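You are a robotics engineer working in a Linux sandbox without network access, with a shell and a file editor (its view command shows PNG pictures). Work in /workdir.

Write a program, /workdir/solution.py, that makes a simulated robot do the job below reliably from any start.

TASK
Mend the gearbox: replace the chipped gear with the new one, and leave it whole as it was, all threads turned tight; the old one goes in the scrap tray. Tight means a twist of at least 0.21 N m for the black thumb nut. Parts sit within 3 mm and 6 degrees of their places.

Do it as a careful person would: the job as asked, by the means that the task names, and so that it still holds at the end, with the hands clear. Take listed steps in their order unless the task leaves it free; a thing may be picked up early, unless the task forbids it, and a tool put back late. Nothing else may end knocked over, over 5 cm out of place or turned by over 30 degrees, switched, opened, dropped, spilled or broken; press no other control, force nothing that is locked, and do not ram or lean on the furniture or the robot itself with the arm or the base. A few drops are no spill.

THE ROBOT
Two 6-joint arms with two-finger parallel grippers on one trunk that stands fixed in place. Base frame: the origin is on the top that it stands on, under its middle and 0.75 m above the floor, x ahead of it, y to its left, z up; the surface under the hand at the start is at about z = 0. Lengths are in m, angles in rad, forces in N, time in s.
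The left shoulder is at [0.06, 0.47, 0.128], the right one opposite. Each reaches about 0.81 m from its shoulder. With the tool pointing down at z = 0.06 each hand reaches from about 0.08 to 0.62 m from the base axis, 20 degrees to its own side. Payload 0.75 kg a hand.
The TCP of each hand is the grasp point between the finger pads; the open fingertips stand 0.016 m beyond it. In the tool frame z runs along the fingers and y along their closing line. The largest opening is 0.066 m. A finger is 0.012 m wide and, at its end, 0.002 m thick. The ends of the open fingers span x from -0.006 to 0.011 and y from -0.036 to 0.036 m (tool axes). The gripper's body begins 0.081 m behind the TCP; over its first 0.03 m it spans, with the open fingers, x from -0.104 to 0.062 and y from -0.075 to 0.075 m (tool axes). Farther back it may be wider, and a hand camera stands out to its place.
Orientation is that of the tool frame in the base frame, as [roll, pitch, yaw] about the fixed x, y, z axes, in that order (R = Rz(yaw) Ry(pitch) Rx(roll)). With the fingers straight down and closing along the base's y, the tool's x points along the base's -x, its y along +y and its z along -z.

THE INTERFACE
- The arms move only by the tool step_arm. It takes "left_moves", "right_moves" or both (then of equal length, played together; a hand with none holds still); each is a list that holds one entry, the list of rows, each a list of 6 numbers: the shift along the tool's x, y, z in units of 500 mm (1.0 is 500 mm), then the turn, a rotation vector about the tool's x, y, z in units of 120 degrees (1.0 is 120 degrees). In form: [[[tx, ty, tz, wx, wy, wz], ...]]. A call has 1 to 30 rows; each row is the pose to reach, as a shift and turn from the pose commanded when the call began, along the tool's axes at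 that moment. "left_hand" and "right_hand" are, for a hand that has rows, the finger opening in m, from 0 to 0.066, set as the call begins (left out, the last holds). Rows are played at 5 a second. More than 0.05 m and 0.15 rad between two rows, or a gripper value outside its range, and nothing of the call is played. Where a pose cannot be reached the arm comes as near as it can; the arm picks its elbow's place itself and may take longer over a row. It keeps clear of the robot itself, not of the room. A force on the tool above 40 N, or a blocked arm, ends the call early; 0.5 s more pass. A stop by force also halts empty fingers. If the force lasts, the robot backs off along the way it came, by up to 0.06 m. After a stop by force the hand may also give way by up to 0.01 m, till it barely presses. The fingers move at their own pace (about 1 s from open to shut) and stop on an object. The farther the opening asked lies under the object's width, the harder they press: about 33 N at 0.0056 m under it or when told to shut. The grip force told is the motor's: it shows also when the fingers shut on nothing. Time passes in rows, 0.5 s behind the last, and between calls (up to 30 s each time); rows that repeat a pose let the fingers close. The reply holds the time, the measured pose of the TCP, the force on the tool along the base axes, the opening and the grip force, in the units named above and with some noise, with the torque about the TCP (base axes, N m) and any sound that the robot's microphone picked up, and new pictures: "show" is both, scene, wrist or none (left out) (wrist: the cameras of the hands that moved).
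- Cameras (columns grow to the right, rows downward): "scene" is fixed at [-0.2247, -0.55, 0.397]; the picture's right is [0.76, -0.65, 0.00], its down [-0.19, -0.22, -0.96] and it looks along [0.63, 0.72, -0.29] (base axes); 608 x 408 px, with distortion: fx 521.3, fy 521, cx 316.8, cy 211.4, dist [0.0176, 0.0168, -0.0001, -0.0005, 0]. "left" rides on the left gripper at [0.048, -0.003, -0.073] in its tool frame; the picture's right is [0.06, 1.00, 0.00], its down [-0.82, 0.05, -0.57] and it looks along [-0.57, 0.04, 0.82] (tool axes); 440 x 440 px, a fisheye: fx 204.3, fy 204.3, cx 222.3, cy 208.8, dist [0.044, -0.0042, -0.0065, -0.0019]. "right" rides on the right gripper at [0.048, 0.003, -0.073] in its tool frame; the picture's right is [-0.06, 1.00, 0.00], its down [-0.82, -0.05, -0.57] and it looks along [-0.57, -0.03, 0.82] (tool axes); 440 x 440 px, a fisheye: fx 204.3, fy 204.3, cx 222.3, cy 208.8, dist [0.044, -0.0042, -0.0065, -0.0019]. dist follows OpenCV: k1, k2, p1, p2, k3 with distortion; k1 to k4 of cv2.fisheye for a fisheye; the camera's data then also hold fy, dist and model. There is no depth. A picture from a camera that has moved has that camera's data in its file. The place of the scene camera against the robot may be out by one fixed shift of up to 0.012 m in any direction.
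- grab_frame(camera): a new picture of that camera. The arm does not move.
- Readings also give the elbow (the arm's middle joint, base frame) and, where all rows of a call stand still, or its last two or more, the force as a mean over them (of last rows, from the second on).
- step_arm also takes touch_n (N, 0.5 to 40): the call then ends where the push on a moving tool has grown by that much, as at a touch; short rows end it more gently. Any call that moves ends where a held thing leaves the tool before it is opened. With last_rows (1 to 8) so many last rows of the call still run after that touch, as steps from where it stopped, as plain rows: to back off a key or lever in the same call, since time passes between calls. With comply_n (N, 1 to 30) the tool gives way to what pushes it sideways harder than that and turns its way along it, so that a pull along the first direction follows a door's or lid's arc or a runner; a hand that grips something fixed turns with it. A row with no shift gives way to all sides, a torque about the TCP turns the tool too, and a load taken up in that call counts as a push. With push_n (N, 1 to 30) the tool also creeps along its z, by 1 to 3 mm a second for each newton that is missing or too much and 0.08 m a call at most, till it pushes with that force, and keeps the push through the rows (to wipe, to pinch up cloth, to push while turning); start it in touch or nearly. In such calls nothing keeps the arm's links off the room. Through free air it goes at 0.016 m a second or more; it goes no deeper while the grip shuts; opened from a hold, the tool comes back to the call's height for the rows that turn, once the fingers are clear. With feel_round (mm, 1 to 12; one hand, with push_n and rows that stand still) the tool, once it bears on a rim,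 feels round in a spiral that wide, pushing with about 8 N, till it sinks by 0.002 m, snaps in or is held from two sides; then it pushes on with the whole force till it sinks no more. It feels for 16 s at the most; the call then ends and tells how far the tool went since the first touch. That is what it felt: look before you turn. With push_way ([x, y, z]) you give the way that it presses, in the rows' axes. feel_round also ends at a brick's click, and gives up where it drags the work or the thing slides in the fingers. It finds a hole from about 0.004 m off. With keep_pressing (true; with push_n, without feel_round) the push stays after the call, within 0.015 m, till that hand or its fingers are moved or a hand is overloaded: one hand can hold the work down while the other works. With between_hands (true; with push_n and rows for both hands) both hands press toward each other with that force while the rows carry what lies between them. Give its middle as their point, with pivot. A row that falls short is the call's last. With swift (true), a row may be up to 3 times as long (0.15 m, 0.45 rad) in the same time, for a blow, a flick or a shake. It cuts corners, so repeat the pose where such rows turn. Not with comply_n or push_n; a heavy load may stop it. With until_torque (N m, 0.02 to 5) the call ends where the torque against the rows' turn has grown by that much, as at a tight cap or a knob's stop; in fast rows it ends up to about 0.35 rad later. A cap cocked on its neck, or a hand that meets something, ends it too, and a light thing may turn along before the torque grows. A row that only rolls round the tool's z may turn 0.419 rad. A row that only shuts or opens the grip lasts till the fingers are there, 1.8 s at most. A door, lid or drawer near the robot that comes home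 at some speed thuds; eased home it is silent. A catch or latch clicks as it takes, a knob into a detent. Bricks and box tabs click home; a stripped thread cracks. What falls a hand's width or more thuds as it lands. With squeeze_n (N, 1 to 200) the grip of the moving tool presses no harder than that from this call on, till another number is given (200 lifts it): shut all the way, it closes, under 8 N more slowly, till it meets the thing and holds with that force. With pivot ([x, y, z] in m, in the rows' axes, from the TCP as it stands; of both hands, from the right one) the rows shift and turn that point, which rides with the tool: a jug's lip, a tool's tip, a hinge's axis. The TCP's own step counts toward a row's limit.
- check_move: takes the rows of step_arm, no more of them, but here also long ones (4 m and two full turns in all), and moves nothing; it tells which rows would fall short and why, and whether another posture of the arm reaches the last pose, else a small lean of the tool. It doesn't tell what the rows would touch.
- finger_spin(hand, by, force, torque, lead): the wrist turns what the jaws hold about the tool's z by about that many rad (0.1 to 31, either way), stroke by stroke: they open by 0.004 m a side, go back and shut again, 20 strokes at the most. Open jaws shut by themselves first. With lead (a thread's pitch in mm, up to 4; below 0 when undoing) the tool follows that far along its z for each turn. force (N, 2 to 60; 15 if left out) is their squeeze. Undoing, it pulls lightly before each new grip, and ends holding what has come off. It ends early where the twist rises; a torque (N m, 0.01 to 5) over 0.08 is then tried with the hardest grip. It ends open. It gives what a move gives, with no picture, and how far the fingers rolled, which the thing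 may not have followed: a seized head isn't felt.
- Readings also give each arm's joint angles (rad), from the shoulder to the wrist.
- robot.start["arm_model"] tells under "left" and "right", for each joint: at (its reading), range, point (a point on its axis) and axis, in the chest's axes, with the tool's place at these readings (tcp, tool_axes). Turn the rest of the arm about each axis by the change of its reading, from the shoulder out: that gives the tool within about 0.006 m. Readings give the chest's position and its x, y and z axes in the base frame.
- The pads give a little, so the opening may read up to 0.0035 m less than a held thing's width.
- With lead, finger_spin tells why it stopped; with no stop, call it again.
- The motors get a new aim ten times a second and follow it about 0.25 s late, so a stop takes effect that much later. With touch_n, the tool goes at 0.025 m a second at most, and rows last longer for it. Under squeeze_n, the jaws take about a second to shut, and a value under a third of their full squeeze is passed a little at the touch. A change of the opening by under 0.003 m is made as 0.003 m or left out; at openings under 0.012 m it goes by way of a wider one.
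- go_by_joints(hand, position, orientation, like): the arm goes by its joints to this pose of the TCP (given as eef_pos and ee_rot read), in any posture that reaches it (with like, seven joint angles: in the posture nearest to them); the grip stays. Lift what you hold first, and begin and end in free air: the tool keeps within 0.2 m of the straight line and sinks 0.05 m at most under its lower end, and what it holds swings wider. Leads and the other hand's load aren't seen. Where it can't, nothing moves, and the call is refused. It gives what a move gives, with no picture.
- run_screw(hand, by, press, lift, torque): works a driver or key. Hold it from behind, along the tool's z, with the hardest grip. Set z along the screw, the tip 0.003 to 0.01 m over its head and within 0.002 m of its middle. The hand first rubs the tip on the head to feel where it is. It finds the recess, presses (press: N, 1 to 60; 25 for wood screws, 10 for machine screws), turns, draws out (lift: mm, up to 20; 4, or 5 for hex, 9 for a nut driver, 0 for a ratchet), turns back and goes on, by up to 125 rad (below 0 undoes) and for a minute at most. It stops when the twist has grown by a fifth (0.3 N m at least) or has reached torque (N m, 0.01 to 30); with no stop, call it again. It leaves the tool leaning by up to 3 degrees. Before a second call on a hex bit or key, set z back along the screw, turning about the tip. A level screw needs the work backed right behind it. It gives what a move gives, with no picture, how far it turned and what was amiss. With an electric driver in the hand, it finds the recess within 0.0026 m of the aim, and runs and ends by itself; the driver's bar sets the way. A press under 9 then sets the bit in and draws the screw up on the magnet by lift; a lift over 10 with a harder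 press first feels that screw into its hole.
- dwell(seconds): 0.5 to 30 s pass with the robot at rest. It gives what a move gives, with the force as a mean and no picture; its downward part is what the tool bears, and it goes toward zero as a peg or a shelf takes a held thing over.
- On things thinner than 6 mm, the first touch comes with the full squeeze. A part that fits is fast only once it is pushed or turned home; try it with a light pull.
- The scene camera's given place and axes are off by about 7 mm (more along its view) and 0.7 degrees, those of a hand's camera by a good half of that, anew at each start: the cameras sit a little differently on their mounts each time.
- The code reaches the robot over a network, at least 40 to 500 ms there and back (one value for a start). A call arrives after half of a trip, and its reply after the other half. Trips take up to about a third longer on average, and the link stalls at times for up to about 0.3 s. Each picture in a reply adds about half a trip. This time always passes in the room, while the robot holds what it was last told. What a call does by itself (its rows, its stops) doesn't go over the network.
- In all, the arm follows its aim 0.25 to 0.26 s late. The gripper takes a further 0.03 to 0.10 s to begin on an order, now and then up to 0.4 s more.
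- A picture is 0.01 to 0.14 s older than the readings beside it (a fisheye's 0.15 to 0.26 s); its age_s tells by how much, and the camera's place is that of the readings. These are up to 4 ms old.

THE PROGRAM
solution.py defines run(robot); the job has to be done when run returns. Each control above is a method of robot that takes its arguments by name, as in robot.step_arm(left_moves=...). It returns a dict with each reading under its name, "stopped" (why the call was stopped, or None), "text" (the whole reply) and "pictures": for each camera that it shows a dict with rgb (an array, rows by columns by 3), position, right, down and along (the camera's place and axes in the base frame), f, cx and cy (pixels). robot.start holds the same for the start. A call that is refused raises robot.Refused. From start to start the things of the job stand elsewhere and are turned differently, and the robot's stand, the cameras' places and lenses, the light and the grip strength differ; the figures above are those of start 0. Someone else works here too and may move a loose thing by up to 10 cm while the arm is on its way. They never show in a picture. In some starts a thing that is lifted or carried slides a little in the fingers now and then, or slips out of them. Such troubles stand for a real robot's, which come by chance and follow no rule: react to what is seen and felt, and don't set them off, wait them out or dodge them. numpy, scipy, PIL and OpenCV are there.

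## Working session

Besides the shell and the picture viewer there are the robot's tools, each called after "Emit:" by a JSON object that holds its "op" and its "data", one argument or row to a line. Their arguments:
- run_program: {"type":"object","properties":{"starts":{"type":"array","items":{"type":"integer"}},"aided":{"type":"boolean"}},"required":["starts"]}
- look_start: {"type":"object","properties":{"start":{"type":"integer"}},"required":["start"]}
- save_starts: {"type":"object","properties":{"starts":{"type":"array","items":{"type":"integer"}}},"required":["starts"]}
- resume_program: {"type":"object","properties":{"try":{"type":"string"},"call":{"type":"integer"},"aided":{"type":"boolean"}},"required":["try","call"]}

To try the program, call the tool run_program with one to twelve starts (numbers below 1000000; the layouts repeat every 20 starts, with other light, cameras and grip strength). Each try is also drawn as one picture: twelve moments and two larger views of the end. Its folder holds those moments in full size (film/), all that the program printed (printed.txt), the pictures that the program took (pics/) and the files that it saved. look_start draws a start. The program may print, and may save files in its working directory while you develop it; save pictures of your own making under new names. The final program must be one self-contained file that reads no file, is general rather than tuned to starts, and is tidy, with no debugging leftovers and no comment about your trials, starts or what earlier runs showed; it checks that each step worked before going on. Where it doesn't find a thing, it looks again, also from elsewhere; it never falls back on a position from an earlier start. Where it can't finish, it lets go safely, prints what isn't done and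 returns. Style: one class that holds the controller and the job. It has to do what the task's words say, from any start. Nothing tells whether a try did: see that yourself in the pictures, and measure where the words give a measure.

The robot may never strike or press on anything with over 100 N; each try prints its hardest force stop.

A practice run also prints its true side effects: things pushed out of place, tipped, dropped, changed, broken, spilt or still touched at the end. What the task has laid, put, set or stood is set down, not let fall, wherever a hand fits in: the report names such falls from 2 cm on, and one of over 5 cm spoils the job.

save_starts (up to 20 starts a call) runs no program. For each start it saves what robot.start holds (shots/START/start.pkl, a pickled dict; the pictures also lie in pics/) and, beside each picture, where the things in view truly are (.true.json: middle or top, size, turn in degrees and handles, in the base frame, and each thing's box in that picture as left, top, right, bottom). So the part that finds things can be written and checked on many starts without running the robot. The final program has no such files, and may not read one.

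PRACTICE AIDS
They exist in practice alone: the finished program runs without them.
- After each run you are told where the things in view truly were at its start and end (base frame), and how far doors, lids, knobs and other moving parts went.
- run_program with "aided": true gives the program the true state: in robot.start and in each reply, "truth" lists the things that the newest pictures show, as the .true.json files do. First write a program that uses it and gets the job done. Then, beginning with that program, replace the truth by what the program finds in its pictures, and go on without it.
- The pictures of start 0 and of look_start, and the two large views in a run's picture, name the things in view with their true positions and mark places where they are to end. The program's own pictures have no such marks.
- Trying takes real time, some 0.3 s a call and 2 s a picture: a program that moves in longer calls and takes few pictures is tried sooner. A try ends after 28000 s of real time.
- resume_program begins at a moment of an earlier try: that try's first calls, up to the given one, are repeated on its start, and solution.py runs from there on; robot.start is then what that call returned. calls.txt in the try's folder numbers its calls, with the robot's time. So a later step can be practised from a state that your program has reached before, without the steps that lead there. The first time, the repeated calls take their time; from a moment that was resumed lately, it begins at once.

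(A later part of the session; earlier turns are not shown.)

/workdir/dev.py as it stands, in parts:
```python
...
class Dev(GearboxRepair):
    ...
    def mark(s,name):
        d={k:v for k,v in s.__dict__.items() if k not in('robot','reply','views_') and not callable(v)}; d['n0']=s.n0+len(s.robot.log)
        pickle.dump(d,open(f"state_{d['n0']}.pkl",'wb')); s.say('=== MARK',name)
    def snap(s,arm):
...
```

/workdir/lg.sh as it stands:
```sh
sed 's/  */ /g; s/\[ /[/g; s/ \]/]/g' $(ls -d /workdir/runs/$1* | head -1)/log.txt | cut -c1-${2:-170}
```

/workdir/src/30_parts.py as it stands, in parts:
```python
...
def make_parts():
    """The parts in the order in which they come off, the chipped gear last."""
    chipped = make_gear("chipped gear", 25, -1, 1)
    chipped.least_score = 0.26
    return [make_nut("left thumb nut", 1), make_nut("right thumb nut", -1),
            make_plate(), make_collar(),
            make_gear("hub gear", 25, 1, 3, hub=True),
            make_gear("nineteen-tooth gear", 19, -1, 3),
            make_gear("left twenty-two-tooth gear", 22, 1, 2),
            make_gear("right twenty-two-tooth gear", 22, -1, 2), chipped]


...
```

```bash
cd /workdir; for r in 706 709 711 712; do echo == $r; ./lg.sh 025_start$r 170 | grep -E "XXX|MARK right|!!|Error|File" | grep -v take_off | sed 's/XXX //; s/=== MARK //; s/ thumb//; s/bronze //; s/-tooth gear//; s/ yaw.*//; s/-0\./0./g' | cut -d' ' -f1,3- | cut -c1-100; done
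```

```text
== 706
185 FOUND left nut axis [-1. 0. 0.] err [-1.1 0.6 0.4] tilt 90
185 right left nut
197 FOUND left nut axis [-1. 0. 0.] err [0.3 0.6 0.4] tilt 90
229 FOUND left nut axis [0. 0. -1.] err [0. 0. 0.9] tilt 180
261 FOUND left nut axis [1. 0. 0.] err [0.9 0. 0.4] tilt 90
292 FOUND left nut axis [0. 0. 1.] err [0. 0.7 -1.1] tilt 0
292 DONE left nut err [0. 0.7 -1.1] tilt 0
386 FOUND right nut axis [-1. 0.1 0.] err [0.9 0. 0.4] tilt 90
417 FOUND right nut axis [0. 0. -1.] err [0.1 0.6 0.8] tilt 180
417 right right nut
428 FOUND right nut axis [0. 0. -1.] err [0.1 0.6 0.8] tilt 180
461 FOUND right nut axis [0.9 0.5 0.] err [0.6 0.1 0.4] tilt 90
492 FOUND right nut axis [0. 0. 1.] err [0.4 0.1 -1.1] tilt 0
492 DONE right nut err [0.4 0.1 -1.1] tilt 0
569 FOUND collar axis [-1. 0. 0.] err [0.8 0.3 1.] tilt 90
569 right collar
581 FOUND collar axis [-1. 0. 0.] err [0.8 0.3 1.] tilt 90
608 FOUND collar axis [0. 0. 1.] 
608 DONE collar 
660 FOUND hub gear axis [0. 0. -1.] 
660 right hub gear
671 FOUND hub gear axis [0. 0. -1.] 
704 FOUND hub gear axis [1. 0. 0.] 
 715 step_arm stopped in row 22 (left hand): the held thing left the tool; the commanded pose is now
715 recover: the hub gear slipped out of the fingers tip [-259.1 62.7 104.5] lean [24. 0.3]
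723 FOUND hub gear axis [0. 0. 1.] 
723 DONE hub gear 
776 FOUND nineteen axis [0.4 0.9 0.] err [-2.3 0.6 0.] tilt 90
776 right nineteen
788 FOUND nineteen axis [0.5 0.9 0.] err [-1. 2. 0.] tilt 90
819 FOUND nineteen axis [0. 0. 1.] 
819 DONE nineteen 
== 709
180 FOUND left nut axis [-1. 0. 0.] err [0.9 0.3 0.4] tilt 90
180 right left nut
192 FOUND left nut axis [-1. 0. 0.] err [0.9 0.3 0.4] tilt 90
222 FOUND left nut axis [0. 0. -1.] err [-1.2 0.8 -1.1] tilt 180
258 FOUND left nut axis [1. 0. 0.] err [-1.7 0.1 0.4] tilt 90
285 FOUND left nut axis [0. 0. 1.] err [0.1 0.6 0.9] tilt 0
285 DONE left nut err [0.1 0.6 0.9] tilt 0
373 FOUND right nut axis [-1. 0. 0.] err [0.9 0. 0.4] tilt 90
400 FOUND right nut axis [0. 0. -1.] 
400 right right nut
411 FOUND right nut axis [0. 0. -1.] 
443 FOUND right nut axis [1. 0. 0.] err [-2.3 0.1 0.4] tilt 90
476 FOUND right nut axis [0. 0. 1.] err [0.4 0.3 0.3] tilt 0
476 DONE right nut err [0.4 0.3 0.3] tilt 0
553 FOUND collar axis [0.5 0.9 0.] err [0. 0.2 1.] tilt 90
553 right collar
564 FOUND collar axis [0.5 0.9 0.] err [0. 0.2 1.] tilt 90
592 FOUND collar axis [0. 0. 1.] 
592 DONE collar 
653 FOUND hub gear axis [0.5 0.5 0.7] 
653 right hub gear
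686 FOUND hub gear axis [0.5 0.4 0.7] 
713 FOUND hub gear axis [0. 0. 1.] 
713 DONE hub gear 
768 FOUND nineteen axis [0.5 0.9 0.] 
768 right nineteen
779 FOUND nineteen axis [0.5 0.9 0.] 
811 FOUND nineteen axis [0. 0. 1.] 
811 DONE nineteen 
== 711
194 FOUND left nut axis [-1. 0. 0.] err [-1.1 0.7 0.4] tilt 90
194 right left nut
206 FOUND left nut axis [-1. 0. 0.] err [-1.1 0.7 0.4] tilt 90
249 FOUND left nut axis [0. 0. -1.] err [-1.8 0.3 0.4] tilt 180
281 FOUND left nut axis [1. 0.1 0.] err [0.7 0.4 0.4] tilt 90
312 FOUND left nut axis [0. 0. 1.] err [0.4 0.1 -1.7] tilt 0
312 DONE left nut err [0.4 0.1 -1.7] tilt 0
398 FOUND right nut axis [-1. 0. 0.] err [0.6 0.6 0.4] tilt 90
426 FOUND right nut axis [0. 0. -1.] err [-1.8 0.1 3.5] tilt 180
426 right right nut
438 FOUND right nut axis [0.1 0. -1.] err [-1.7 0. 4.] tilt 180
470 FOUND right nut axis [1. 0. 0.] err [-2.4 0.1 0.4] tilt 90
498 FOUND right nut axis [0. 0. 1.] err [0.2 0.6 -1.4] tilt 0
498 DONE right nut err [0.2 0.6 -1.4] tilt 0
579 FOUND collar axis [0.5 0.9 0.] err [1.1 1.8 1.] tilt 90
579 right collar
591 FOUND collar axis [0.5 0.9 0.] err [1.9 0.9 1.] tilt 90
621 FOUND collar axis [0. 0. 1.] err [0.8 0. 0.1] tilt 180
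621 DONE collar err [0.8 0. 0.1] tilt 180
675 FOUND hub gear axis [0. 0. -1.] 
675 right hub gear
686 FOUND hub gear axis [0. 0. -1.] 
718 FOUND hub gear axis [0. 1. 0.] err [0.3 2. 0.] tilt 90
745 FOUND hub gear axis [0. 0. 1.] err [1.1 2.2 0.2] tilt 0
745 DONE hub gear err [1.1 2.2 0.2] tilt 0
857 FOUND nineteen axis [0.5 0.9 0.] err [0.1 0.9 0.] tilt 90
857 right nineteen
993 FOUND nineteen axis [0.5 0.9 0.] err [1.3 2.3 0.] tilt 90
1023 FOUND nineteen axis [0. 0. 1.] err [0.7 0.8 0.8] tilt 0
1023 DONE nineteen err [0.7 0.8 0.8] tilt 0
== 712
183 FOUND left nut axis [0.5 0.9 0.] err [0. 0. 0.4] tilt 90
183 right left nut
191 FOUND left nut axis [0.5 0.9 0.] err [0. 0. 0.4] tilt 90
223 FOUND left nut axis [0. 0. -1.] 
256 FOUND left nut axis [1. 0. 0.] err [0.7 0.3 0.4] tilt 90
287 FOUND left nut axis [0. 0. 1.] err [0.8 0.3 0.9] tilt 0
287 DONE left nut err [0.8 0.3 0.9] tilt 0
379 FOUND right nut axis [0.5 0.9 0.] err [0.1 0.9 0.4] tilt 90
407 FOUND right nut axis [0. 0. -1.] 
407 right right nut
419 FOUND right nut axis [0. 0. -1.] 
451 FOUND right nut axis [0.5 0.9 0.] err [0.6 0.1 0.4] tilt 90
479 FOUND right nut axis [0. 0. 1.] err [0.2 0.5 0.7] tilt 0
479 DONE right nut err [0.2 0.5 0.7] tilt 0
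559 FOUND collar axis [0.5 0.9 0.] err [0.9 0.8 1.] tilt 90
559 right collar
589 FOUND collar axis [0.5 0.9 0.] err [0.8 0.8 1.] tilt 90
618 FOUND collar axis [0. 0. 1.] err [0.3 1.9 0.3] tilt 180
618 DONE collar err [0.3 1.9 0.3] tilt 180
673 FOUND hub gear axis [0. 0. -1.] 
673 right hub gear
684 FOUND hub gear axis [0. 0. -1.] 
716 FOUND hub gear axis [0.5 0.9 0.] err [0.4 0.1 0.] tilt 90
745 FOUND hub gear axis [0. 0. 1.] err [0.3 1.7 0.8] tilt 0
745 DONE hub gear err [0.3 1.7 0.8] tilt 0
800 FOUND nineteen axis [-1. 0.1 0.] err [0.3 0.6 0.] tilt 90
800 right nineteen
812 FOUND nineteen axis [1. 0. 0.] err [-1. 0.6 0.] tilt 90
842 FOUND nineteen axis [0. 0. 1.] err [0.2 1.1 0.9] tilt 0
842 DONE nineteen err [0.2 1.1 0.9] tilt 0
```

```bash
cd /workdir && ls && wc -l job.py src/*.py
```

```text
__pycache__
a1.py
a10.py
a11.py
a12.py
a13.py
a14.py
a15.py
a16.py
a17.py
a18.py
a19.py
a2.py
a20.py
a21.py
a22.py
a23.py
a24.py
a25.py
a26.py
a27.py
a28.py
a29.py
a3.py
a30.py
a31.py
a32.py
a4.py
a5.py
a6.py
a7.py
a8.py
a9.py
ba.py
build.sh
calls.py
charts.py
dd.py
dev.py
drops.py
e1.py
e2.py
e3.py
e4.py
e5.py
ed.py
ev.sh
exp.py
far.pkl
faults.py
gz.py
hist.py
job.py
job_v1.py
job_v2.py
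job_v3.py
job_v4.py
kin.py
lg.sh
lin.pkl
mont.py
mounts.pkl
off.py
pics
plot.py
pnp.pkl
runs
shots
show.py
side.pkl
solution.py
src
src_v2
src_v3
src_v4
start0
tr.py
tumble.py
tw.py
txt.py
v
vis.py
  1700 job.py
   141 src/10_geometry.py
   337 src/20_vision.py
   354 src/30_parts.py
   245 src/50_control.py
   100 src/55_calibration.py
    93 src/60_planning.py
    78 src/65_finding.py
   227 src/70_handling.py
   125 src/80_job.py
  3400 total
```

```bash
cd /workdir && sed -n 1,480p job.py
```

```text
"""Mends the gearbox with the hand cameras as the only measuring tools.

The gearbox serves as the calibration target for both arms, and all poses are kept in its
frame (the "room"): origin on the table under its middle, y along the end plate, z up.
"""
from contextlib import suppress
from itertools import product
from types import SimpleNamespace as Record

import cv2
import numpy as np
from numpy.linalg import inv, norm
from scipy.spatial.transform import Rotation

# ---------------------------------------------------------------- geometry


def rot(vector):
    return cv2.Rodrigues(np.asarray(vector, float))[0]


def rotvec(matrix):
    return Rotation.from_matrix(matrix).as_rotvec()


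def frame(position=(0, 0, 0), axes=np.eye(3)):
    pose = np.eye(4)
    pose[:3, :3], pose[:3, 3] = axes, position
    return pose


def twist(x):
    return frame(x[:3], rot(x[3:]))


def level(position, yaw=0.0):
    return frame(position, rot([0, 0, yaw]))


def downward(position, yaw):
    """Tool pose with the fingers down and the camera facing along the heading yaw."""
    return level(position, yaw) @ np.diag([-1.0, 1.0, -1.0, 1.0])


def pitched(angle):
    return twist([0, 0, 0, 0, angle, 0])


def above(pose, height):
    return frame([0, 0, height]) @ pose


def heading(tool):
    return np.arctan2(-tool[..., 0, 1], tool[..., 1, 1])


def yaw_of(pose):
    return np.arctan2(pose[1, 0] - pose[0, 1], pose[0, 0] + pose[1, 1])


def wrap(angle, period=2 * np.pi):
    return (angle + period / 2) % period - period / 2


def apply(pose, points):
    return np.asarray(points) @ pose[:3, :3].T + pose[:3, 3]


def difference(goal, pose):
    return np.r_[goal[:3, 3] - pose[:3, 3], rotvec(goal[:3, :3] @ pose[:3, :3].T)]


def unit(vectors):
    return vectors / (norm(vectors, axis=-1, keepdims=True) + 1e-12)


# ---------------------------------------------------------------- arm kinematics

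JOINTS = [0, 1, 3, 4, 5, 6]
DEAD_BAND = np.array([2.5, 16, 6, 0.7, 2.5, 3]) * 1e-3
# Expected size of an arm's errors: joint zeros, sag, and a small twist of each link.
ERROR_SIZE = np.r_[0.06, [0.025] * 5, [0.015] * 6,
                   0.03, 0.03, 0.001, [0.004] * 3, ([0.0008] * 3 + [0.005] * 3) * 5]


def chain(arm, q, errors=None):
    """Tool pose, joint Jacobian and link frames: as read, or in the room with the errors."""
    pose, links = np.eye(4), []
    if errors is not None:
        q = q + errors[:6] + errors[6:12] * chain(arm, q)[1][2]
        pose = arm.stand
    for j in range(6):
        pose = pose @ frame(arm.points[j])
        if errors is not None:
            pose = pose @ twist(errors[12 + 6 * j:18 + 6 * j])
        links.append(pose)
        turn = rot(arm.axes[j] * (q[j] - arm.zero[j]))
        pose = pose @ frame(-turn @ arm.points[j], turn)
    pose, links = pose @ arm.tool, np.array(links)
    axes = np.einsum("jab,jb->ja", links[:, :3, :3], arm.axes)
    return pose, np.vstack([np.cross(axes, pose[:3, 3] - links[:, :3, 3]).T, axes.T]), links


def joints_for(arm, goal, q, errors=None):
    """Joint angles near q, within their limits, that come closest to the goal."""
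    for _ in range(25):
        pose, jacobian, _ = chain(arm, q, errors)
        for _ in range(2):
            step = np.linalg.solve(jacobian.T @ jacobian + 1e-6 * np.eye(6),
                                   jacobian.T @ difference(goal, pose))
            jacobian[:, np.where(step < 0, q <= arm.limits[0], q >= arm.limits[1])] = 0
        q = np.clip(q + step / max(1, 2 * np.abs(step).max()), *arm.limits)
        if norm(step) < 1e-4:
            break
    return q


def fit_errors(arm):
    """The arm's errors that best explain where its camera was seen to be."""
    errors = arm.errors
    for _ in range(2):
        matrix, vector = np.diag(ERROR_SIZE ** -2), -errors / ERROR_SIZE ** 2
        for q, camera, weight in arm.sightings:
            tool, jacobian, links = chain(arm, q, errors)
            expected = tool @ arm.mount
            joints = jacobian.copy()
            joints[:3] += np.cross(jacobian[3:].T, expected[:3, 3] - tool[:3, 3]).T
            slopes = [joints, joints * jacobian[2]]
            for link in links:
                axes = link[:3, :3]
                lever = np.cross(axes.T, expected[:3, 3] - link[:3, 3]).T
                slopes.append(np.block([[axes, lever], [np.zeros((3, 3)), axes]]))
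            slopes = np.hstack(slopes)
            miss = difference(camera, expected)
            weight = weight / (1 + (miss @ weight @ miss / 60 if len(arm.sightings) > 10 else 0))
            matrix = matrix + slopes.T @ weight @ slopes
            vector = vector + slopes.T @ weight @ miss
        errors = errors + np.linalg.solve(matrix, vector)
    return errors


# ---------------------------------------------------------------- pictures and solids

WOOD, BLUE, GREY, STEEL, BLACK, UNSEEN = range(6)
TINT = np.array([-0.7, 0.5, -0.15, -0.1, -0.1, 0.0])
LIGHTNESS = np.array([1.0, 0.6, 1.0, 1.0, -0.3, 0.0])
EDGE_INSET = np.array([0.0, 0.47, 0.4, 0.0, -0.06, 0.0])


def make_view(picture):
    """A picture with its lens, and as cues each pixel's blueness, lightness and greenness."""
    rgb = picture["rgb"].astype(np.float32)
    smooth = cv2.GaussianBlur(rgb, (0, 0), 0.7) + 12
    red, green, blue = cv2.split(np.log(smooth))
    axes = Rotation.from_matrix(np.c_[picture["right"], picture["down"], picture["along"]])
    return Record(rgb=rgb, read=frame(picture["position"], axes.as_matrix()),
                  cues=np.dstack([blue - red, np.log(smooth.mean(2)), green - (red + blue) / 2]),
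                  focal=np.array([picture["f"], picture["fy"]]), dist=picture["dist"],
                  centre=np.array([picture["cx"], picture["cy"]]))


def stretch(view, angle):
    k, a = view.dist, np.minimum(angle * angle, 1.9)
    return 1 + a * (k[0] + a * (k[1] + a * (k[2] + a * k[3])))


def project(view, points):
    """Fisheye pixels of points in the camera's frame."""
    radius = np.hypot(points[..., 0], points[..., 1]) + 1e-12
    angle = np.arctan2(radius, points[..., 2])
    scale = angle * stretch(view, angle) / radius
    return view.centre + view.focal * points[..., :2] * scale[..., None]


def in_picture(view, pixels):
    size = np.array(view.rgb.shape[1::-1])
    inside = ((pixels > 4) & (pixels < size - 5)).all(-1)
    return inside & (norm((pixels - view.centre) / view.focal, axis=-1) < 1.05)


def sample(image, pixels):
    return cv2.remap(image, pixels.astype(np.float32), None, cv2.INTER_LINEAR)


def ring(radius, count=32):
    angles = np.arange(count) * 2 * np.pi / count
    return radius * np.c_[np.cos(angles), np.sin(angles)]


def oblong(x, y):
    return np.array([[x, y], [-x, y], [-x, -y], [x, -y]])


def bevelled(corners, cut):
    before, after = (unit(np.roll(corners, s, 0) - corners) * cut for s in (1, -1))
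    return np.stack([corners + before, corners + after], 1).reshape(-1, 2)


def prism(corners, bottom, top, kind):
    count = len(corners)
    return np.c_[corners, np.full(count, bottom)], np.c_[corners, np.full(count, top)], kind


def moved(solids, pose):
    return [(apply(pose, low), apply(pose, high), kind) for low, high, kind in solids]


def faces(solid):
    """Outward normals and offsets of a convex prism's sides, bottom and top."""
    low, high, _ = solid
    k = len(low) // 3
    caps = [np.cross(rim[k] - rim[0], rim[2 * k] - rim[0]) for rim in (low, high)]
    normals = unit(np.vstack([np.cross(np.roll(low, -1, 0) - low, high - low)] + caps))
    anchors = np.vstack([low, low[0], high[0]])
    normals *= np.sign(((anchors - (low + high).mean(0) / 2) * normals).sum(1))[:, None]
    return normals, (normals * anchors).sum(1)


def first_hit(solids, eye, rays):
    """Index of the solid that each ray from the eye meets first, or -1."""
    depth, which = np.full(len(rays), np.inf), np.full(len(rays), -1)
    for index, solid in enumerate(solids):
        corners = np.vstack(solid[:2]) - eye
        middle = corners.mean(0)
        size = ((corners - middle) ** 2).sum(1).max()
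        near = np.flatnonzero(middle @ middle - (rays @ middle) ** 2 < size)
        normals, offsets = faces(solid)
        slope = rays[near] @ normals.T
        reach = (offsets - normals @ eye) / np.where(slope == 0, 1e-12, slope)
        enter = np.where(slope < 0, reach, 0).max(1)
        hit = (enter < np.where(slope >= 0, reach, np.inf).min(1)) & (enter < depth[near])
        depth[near[hit]], which[near[hit]] = enter[hit], index
    return which


def contour(solid, eye, spacing=0.012):
    """Points on a solid's outline (of steel: of its top), with tangents and outward ways."""
    low, high, kind = solid
    normals, offsets = faces(solid)
    facing = normals @ eye > offsets
    side = facing[:-2]
    top, bottom, upright = side != facing[-1], side != facing[-2], side != np.roll(side, 1)
    middle = (low + high).mean(0) / 2
    if kind == STEEL:
        top, bottom, upright, middle = side | True, side & False, side & False, high.mean(0)
    begins = np.vstack([high[top], low[bottom], low[upright]])
    ends = np.vstack([np.roll(high, -1, 0)[top], np.roll(low, -1, 0)[bottom], high[upright]])
    spans = norm(unit(begins - eye) - unit(ends - eye), axis=1) + 1e-9
    marks = np.arange(spacing / 2, spans.sum(), spacing)
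    edge = np.searchsorted(np.cumsum(spans), marks)
    along = (ends - begins)[edge]
    points = ends[edge] - along * ((np.cumsum(spans)[edge] - marks) / spans[edge])[:, None]
    outward = unit(np.cross(along, points - eye))
    return points, unit(along), outward * np.sign(((points - middle) * outward).sum(1))[:, None]


def pixel_normals(view, camera, points, tangents, outward):
    pixels, along, out = (project(view, apply(inv(camera), points + 1e-4 * way))
                          for way in (0, tangents, outward))
    normals = unit((along - pixels)[:, ::-1] * [1, -1])
    return pixels, normals * np.sign((normals * (out - pixels)).sum(1))[:, None]


def edge_sites(view, camera, solids, others=()):
    """Where the solids' outlines should show, and which change of tint or light marks them."""
    eye = camera[:3, 3]
    owners = [i for i, solid in enumerate(solids) if solid[2] != UNSEEN]
    outlines = [contour(solids[i], eye) for i in owners]
    points, tangents, outward = (np.vstack(column) for column in zip(*outlines))
    owner = np.repeat(owners, [len(outline[0]) for outline in outlines])
    scene = list(solids) + list(others) + moved(view.fingers, camera)
    rays = np.vstack([unit(points - eye) + outward * k for k in (-0.01, -0.001, 0.001, 0.01)])
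    hits = first_hit(scene, eye, unit(rays)).reshape(4, -1)
    deep, inner, outer, far = np.array([solid[2] for solid in scene] + [WOOD])[hits]
    pixels, normals = pixel_normals(view, camera, points, tangents, outward)
    dark = (inner == BLACK) | (outer == BLACK)
    change = np.c_[TINT[outer] - TINT[inner], dark * (LIGHTNESS[outer] - LIGHTNESS[inner])]
    good = ((hits[1] == owner) & (deep == inner) & (far == outer) & (outer != UNSEEN)
            & in_picture(view, pixels) & (norm(change, axis=1) > 0.3))
    return points[good], pixels[good], normals[good], unit(change[good]), EDGE_INSET[inner[good]]


def find_edges(view, pixels, normals, change, reach):
    """How far along each normal the expected change lies, and whether it is there at all."""
    steps = np.arange(-reach - 1.5, reach + 1.51, 0.5)
    cues = sample(view.cues, pixels[:, None] + normals[:, None] * steps[:, None])
    profile = (cues[..., :2] * change[:, None]).sum(2)
    rise, steps = profile[:, 6:] - profile[:, :-6], steps[3:-3]
    best = (np.minimum(rise, 0.5 + 0.1 * rise) * (1 - 0.4 * (steps / reach) ** 2)).argmax(1)
    shift, found = steps[best], rise[np.arange(len(best)), best] > 0.12
    if reach > 3:
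        return shift, found
    steps = np.arange(-2.5, 2.51, 0.25)
    rgb = sample(view.rgb, pixels[:, None] + normals[:, None] * (shift[:, None] + steps)[..., None])
    sign = np.sign(change)
    profile = np.where(sign[:, 1:] != 0, rgb.mean(2) * sign[:, 1:],
                       (rgb[..., 2] - rgb[..., 0]) * sign[:, :1])
    rise = np.diff(profile, axis=1)
    rise = np.maximum(rise - 0.3 * rise.max(1, keepdims=True), 0) + 1e-9
    return shift + rise @ (steps[1:] - 0.125) / rise.sum(1), found


def track(view, camera, sites, reaches, hold=None):
    """Fits the camera's pose in a thing's frame to the edges that sites(camera) expects.

    hold gives the standard deviations with which the thing keeps its first pose, in its own axes.
    """
    first = camera
    stiffness = np.diag(np.full(6, 1e-6) if hold is None else 0.5 / np.square(hold))
    damping = np.diag([1e5] * 3 + [10.0] * 3)
    for reach in reaches:
        points, pixels, normals, change, inset = sites(camera)
        count = len(points)
        if count < 20:
            return Record(camera=first, share=0.0, count=count)
        shift, found = find_edges(view, pixels, normals, change, reach)
        seen = (pixels + normals * (shift + inset)[:, None])[found]
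        points, normals = points[found], normals[found]
        for round_ in range(8):
            local = apply(inv(camera), points)
            pixels = project(view, local)
            miss = ((seen - pixels) * normals).sum(1)
            slopes = np.stack([((project(view, local + 1e-6 * way) - pixels) * normals).sum(1) * 1e6
                               for way in camera[:3, :3]], 1)
            slopes = np.c_[slopes, np.cross(points, slopes)]
            scale = max(0.5, 0.5 * reach * 0.75 ** round_)
            weights = (1 + (miss / scale) ** 2) ** (-1 if round_ < 4 or reach < 3 else -2)
            information = slopes.T @ (slopes * weights[:, None])
            strayed = difference(first @ inv(camera), np.eye(4))
            step = np.linalg.solve(information + stiffness + damping,
                                   slopes.T @ (weights * miss) - stiffness @ strayed)
            camera = inv(twist(step)) @ camera
    return Record(camera=camera, share=(np.abs(miss) < 1).sum() / count, count=count,
                  information=information, points=points, miss=miss)


# ---------------------------------------------------------------- the hand

TIP = 0.016
WRIST = [0, 0, -0.2]


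def hand_discs(gap):
    """Sections of fingertips, knuckles, rail, camera, motor and wrist: x, y, z and radius."""
    sides = np.array([[0.003, gap / 2 + 0.002, TIP, 0.008], [0, gap / 2 + 0.02, -0.02, 0.02],
                      [0, 0.05, -0.07, 0.03], [0, 0.05, -0.11, 0.03]])
    return np.vstack([sides, sides * [1, -1, 1, 1], [0.045, 0, -0.07, 0.02], [-0.05, 0, -0.085, 0.028],
                      [-0.085, 0, -0.085, 0.028], [-0.08, 0, -0.115, 0.028], [*WRIST, 0.055]])


def finger_solids(gap):
    """Hulls of the fingers in the tool's frame, a little oversize."""
    solids = []
    for side in (-1, 1):
        def section(x0, x1, inner, outer, z):
            y0, y1 = side * (gap / 2 + inner), side * (gap / 2 + outer)
            return np.array([[x0, y0, z], [x1, y0, z], [x1, y1, z], [x0, y1, z]])
        waist = section(-0.02, 0.0195, 0.003, 0.024, -0.03)
        solids += [(section(-0.002, 0.0095, -0.001, 0.003, TIP + 0.001), waist, UNSEEN),
                   (section(-0.02, 0.021, 0.003, 0.043, -0.028),
                    section(-0.03, 0.026, 0.005, 0.043, -0.07), UNSEEN)]
    return solids + [prism(oblong(0.07, 0.08) - [0.04, 0], -0.12, -0.062, UNSEEN)]


def finger_sites(view, mount, gap):
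    """The back, end and inner edge of both fingers, dark against what lies behind."""
    edges = (([17.7, 22.0, -30], [8.52, 2.24, 15.97], [1, 1, 1], np.linspace(0.03, 0.9, 22)),
             ([8.52, 0.08, 15.97], [-1.03, -0.04, 15.75], [0, -1, 0], np.linspace(0.2, 0.85, 6)),
             ([-1.03, -0.04, 15.75], [-25.3, 6.74, -50], [0, -1, 0], np.linspace(0.04, 1, 30)))
    rows = []
    for side in (np.array([1, -1, 1]), np.ones(3)):
        for begin, end, outward, shares in edges:
            begin, end = ((np.array(p) / 1000 + [0, gap / 2, 0]) * side for p in (begin, end))
            rows += [(begin + (end - begin) * s, unit(end - begin), outward * side) for s in shares]
    points, tangents, outward = (np.array(column) for column in zip(*rows))
    pixels, normals = pixel_normals(view, mount, points, tangents, outward)
    return points, pixels, normals, np.tile([0.0, 1.0], (len(rows), 1)), np.zeros(len(rows))


def open_pixels(view, solids):
    """Mask of the picture without what the solids, given in the camera's frame, cover."""
    grid = np.dstack(np.meshgrid(*map(np.arange, view.rgb.shape[1::-1])))
    mask = in_picture(view, grid).astype(np.uint8)
    for low, high, _ in solids:
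        quads = np.stack([low, np.roll(low, 1, 0), np.roll(high, 1, 0), high], 1)
        for face in [low, high, *quads]:
            if face[:, 2].min() > 0:
                rim = np.linspace(face, np.roll(face, -1, 0), 8, axis=1).reshape(-1, 3)
                cv2.fillPoly(mask, [np.rint(project(view, rim)).astype(np.int32)], 0)
    return mask


# ---------------------------------------------------------------- the table from above

CELL = 0.004
CELLS = np.dstack(np.meshgrid(np.arange(-0.48, 0.6, CELL), np.arange(-0.72, 0.72, CELL)))


def from_above(view, height, hidden_by=(), cells=CELLS):
    """Per cell: blueness and greenness against the wood, and how steeply it is seen, if at all."""
    points = np.insert(cells, 2, height, axis=2)
    pixels = project(view, apply(inv(view.camera), points))
    mask = open_pixels(view, view.fingers + view.load + moved(hidden_by, inv(view.camera)))
    steepness = unit(view.camera[:3, 3] - points)[..., 2]
    steepness *= (sample(mask, pixels) > 0) & (steepness > 0.5)
    cues = sample(view.cues, pixels)[..., ::2]
    shown = cues[steepness > 0]
    if len(shown):
        cues -= np.median(shown[shown[:, 0] <= np.percentile(shown[:, 0], 70)], axis=0)
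    return cues[..., 0], cues[..., 1], steepness


def looks_wooden(blueness, greenness):
    return (blueness > -0.45) & (blueness < 0.3) & (np.abs(greenness) < 0.11)


def at_cells(chart, points, *layers):
    column, row = np.moveaxis(np.rint((points - CELLS[0, 0]) / CELL).astype(int), -1, 0)
    return chart[(*layers, row.clip(0, CELLS.shape[0] - 1), column.clip(0, CELLS.shape[1] - 1))]


def disc(centre, radius):
    return norm(CELLS - centre[:2], axis=2) < radius


def relief(solids):
    """Chart of the solids' heights, each painted over those before it."""
    heights = np.zeros(CELLS.shape[:2])
    for _, high, _ in solids:
        corners = np.rint((high[:, :2] - CELLS[0, 0]) / CELL * 16).astype(np.int32)
        cv2.fillConvexPoly(heights, corners, high[:, 2].mean(), shift=4)
    return heights


def distances(blocked):
    return CELL * cv2.distanceTransform((~blocked).astype(np.uint8), cv2.DIST_L2, 5)


def clearances(heights, poses, discs):
    """For each pose and each disc that rides on it, the room to whatever stands higher."""
    points = discs[:, :3] @ poses[:, :3, :3].transpose(0, 2, 1) + poses[:, None, :3, 3]
    points[..., 2] -= np.outer(norm(poses[:, :2, 2], axis=1), discs[:, 3])
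    levels, layers = np.unique(np.rint(points[..., 2].clip(0, 0.16) / CELL), return_inverse=True)
    charts = [distances(heights > k * CELL) - distances(heights <= k * CELL) for k in levels]
    return at_cells(np.array(charts), points[..., :2], layers.reshape(len(poses), -1)) - discs[:, 3]


def opened(mask, size):
    kernel = np.ones((2 * int(size / CELL / 2) + 1,) * 2)
    return cv2.morphologyEx(mask.astype(np.uint8), cv2.MORPH_OPEN, kernel) > 0


def red_patches(view):
    """Red patches as poses with the long side along y, and by how much they miss the tray's size."""
    blueness, greenness, steepness = from_above(view, 0.026)
    red = opened((greenness < -0.2) & (blueness < 0.35) & (steepness > 0), 0.012)
    for outline in cv2.findContours(red.astype(np.uint8), cv2.RETR_EXTERNAL, cv2.CHAIN_APPROX_NONE)[0]:
        centre, sides, angle = cv2.minAreaRect(outline)
        yaw = np.radians(angle + 90 * (sides[0] > sides[1]))
        yield Record(pose=level([*(CELLS[0, 0] + np.array(centre) * CELL), 0.004], yaw),
                     miss=np.abs(np.sort(sides) * CELL - [0.112, 0.142]).max())


def find_base(view):
    """Rough pose of the gearbox from its blue base."""
    blueness, _, steepness = from_above(view, 0.012)
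    blueness = np.where(steepness > 0, np.clip(blueness, 0, 1.2), 0.4).astype(np.float32)
    grid = np.dstack(np.meshgrid(*[np.arange(-45, 46) * CELL] * 2))
    options = []
    for yaw in np.radians(np.arange(-88, 89, 4)):
        outside = (np.abs(grid @ rot([0, 0, yaw])[:2, :2]) - [0.065, 0.135]).max(2)
        zones = [(outside > low) & (outside <= high) for low, high in ((-1, 0), (-0.02, 0), (0, 0.025))]
        kernel = sum(weight * zone / zone.sum() for weight, zone in zip((0.5, 1, -1.3), zones))
        _, score, _, (column, row) = cv2.minMaxLoc(cv2.filter2D(blueness, -1, kernel))
        options.append((score, level([*CELLS[row, column], 0], yaw)))
    return max(options, key=lambda option: option[0])[1]


# ---------------------------------------------------------------- the gearbox
```

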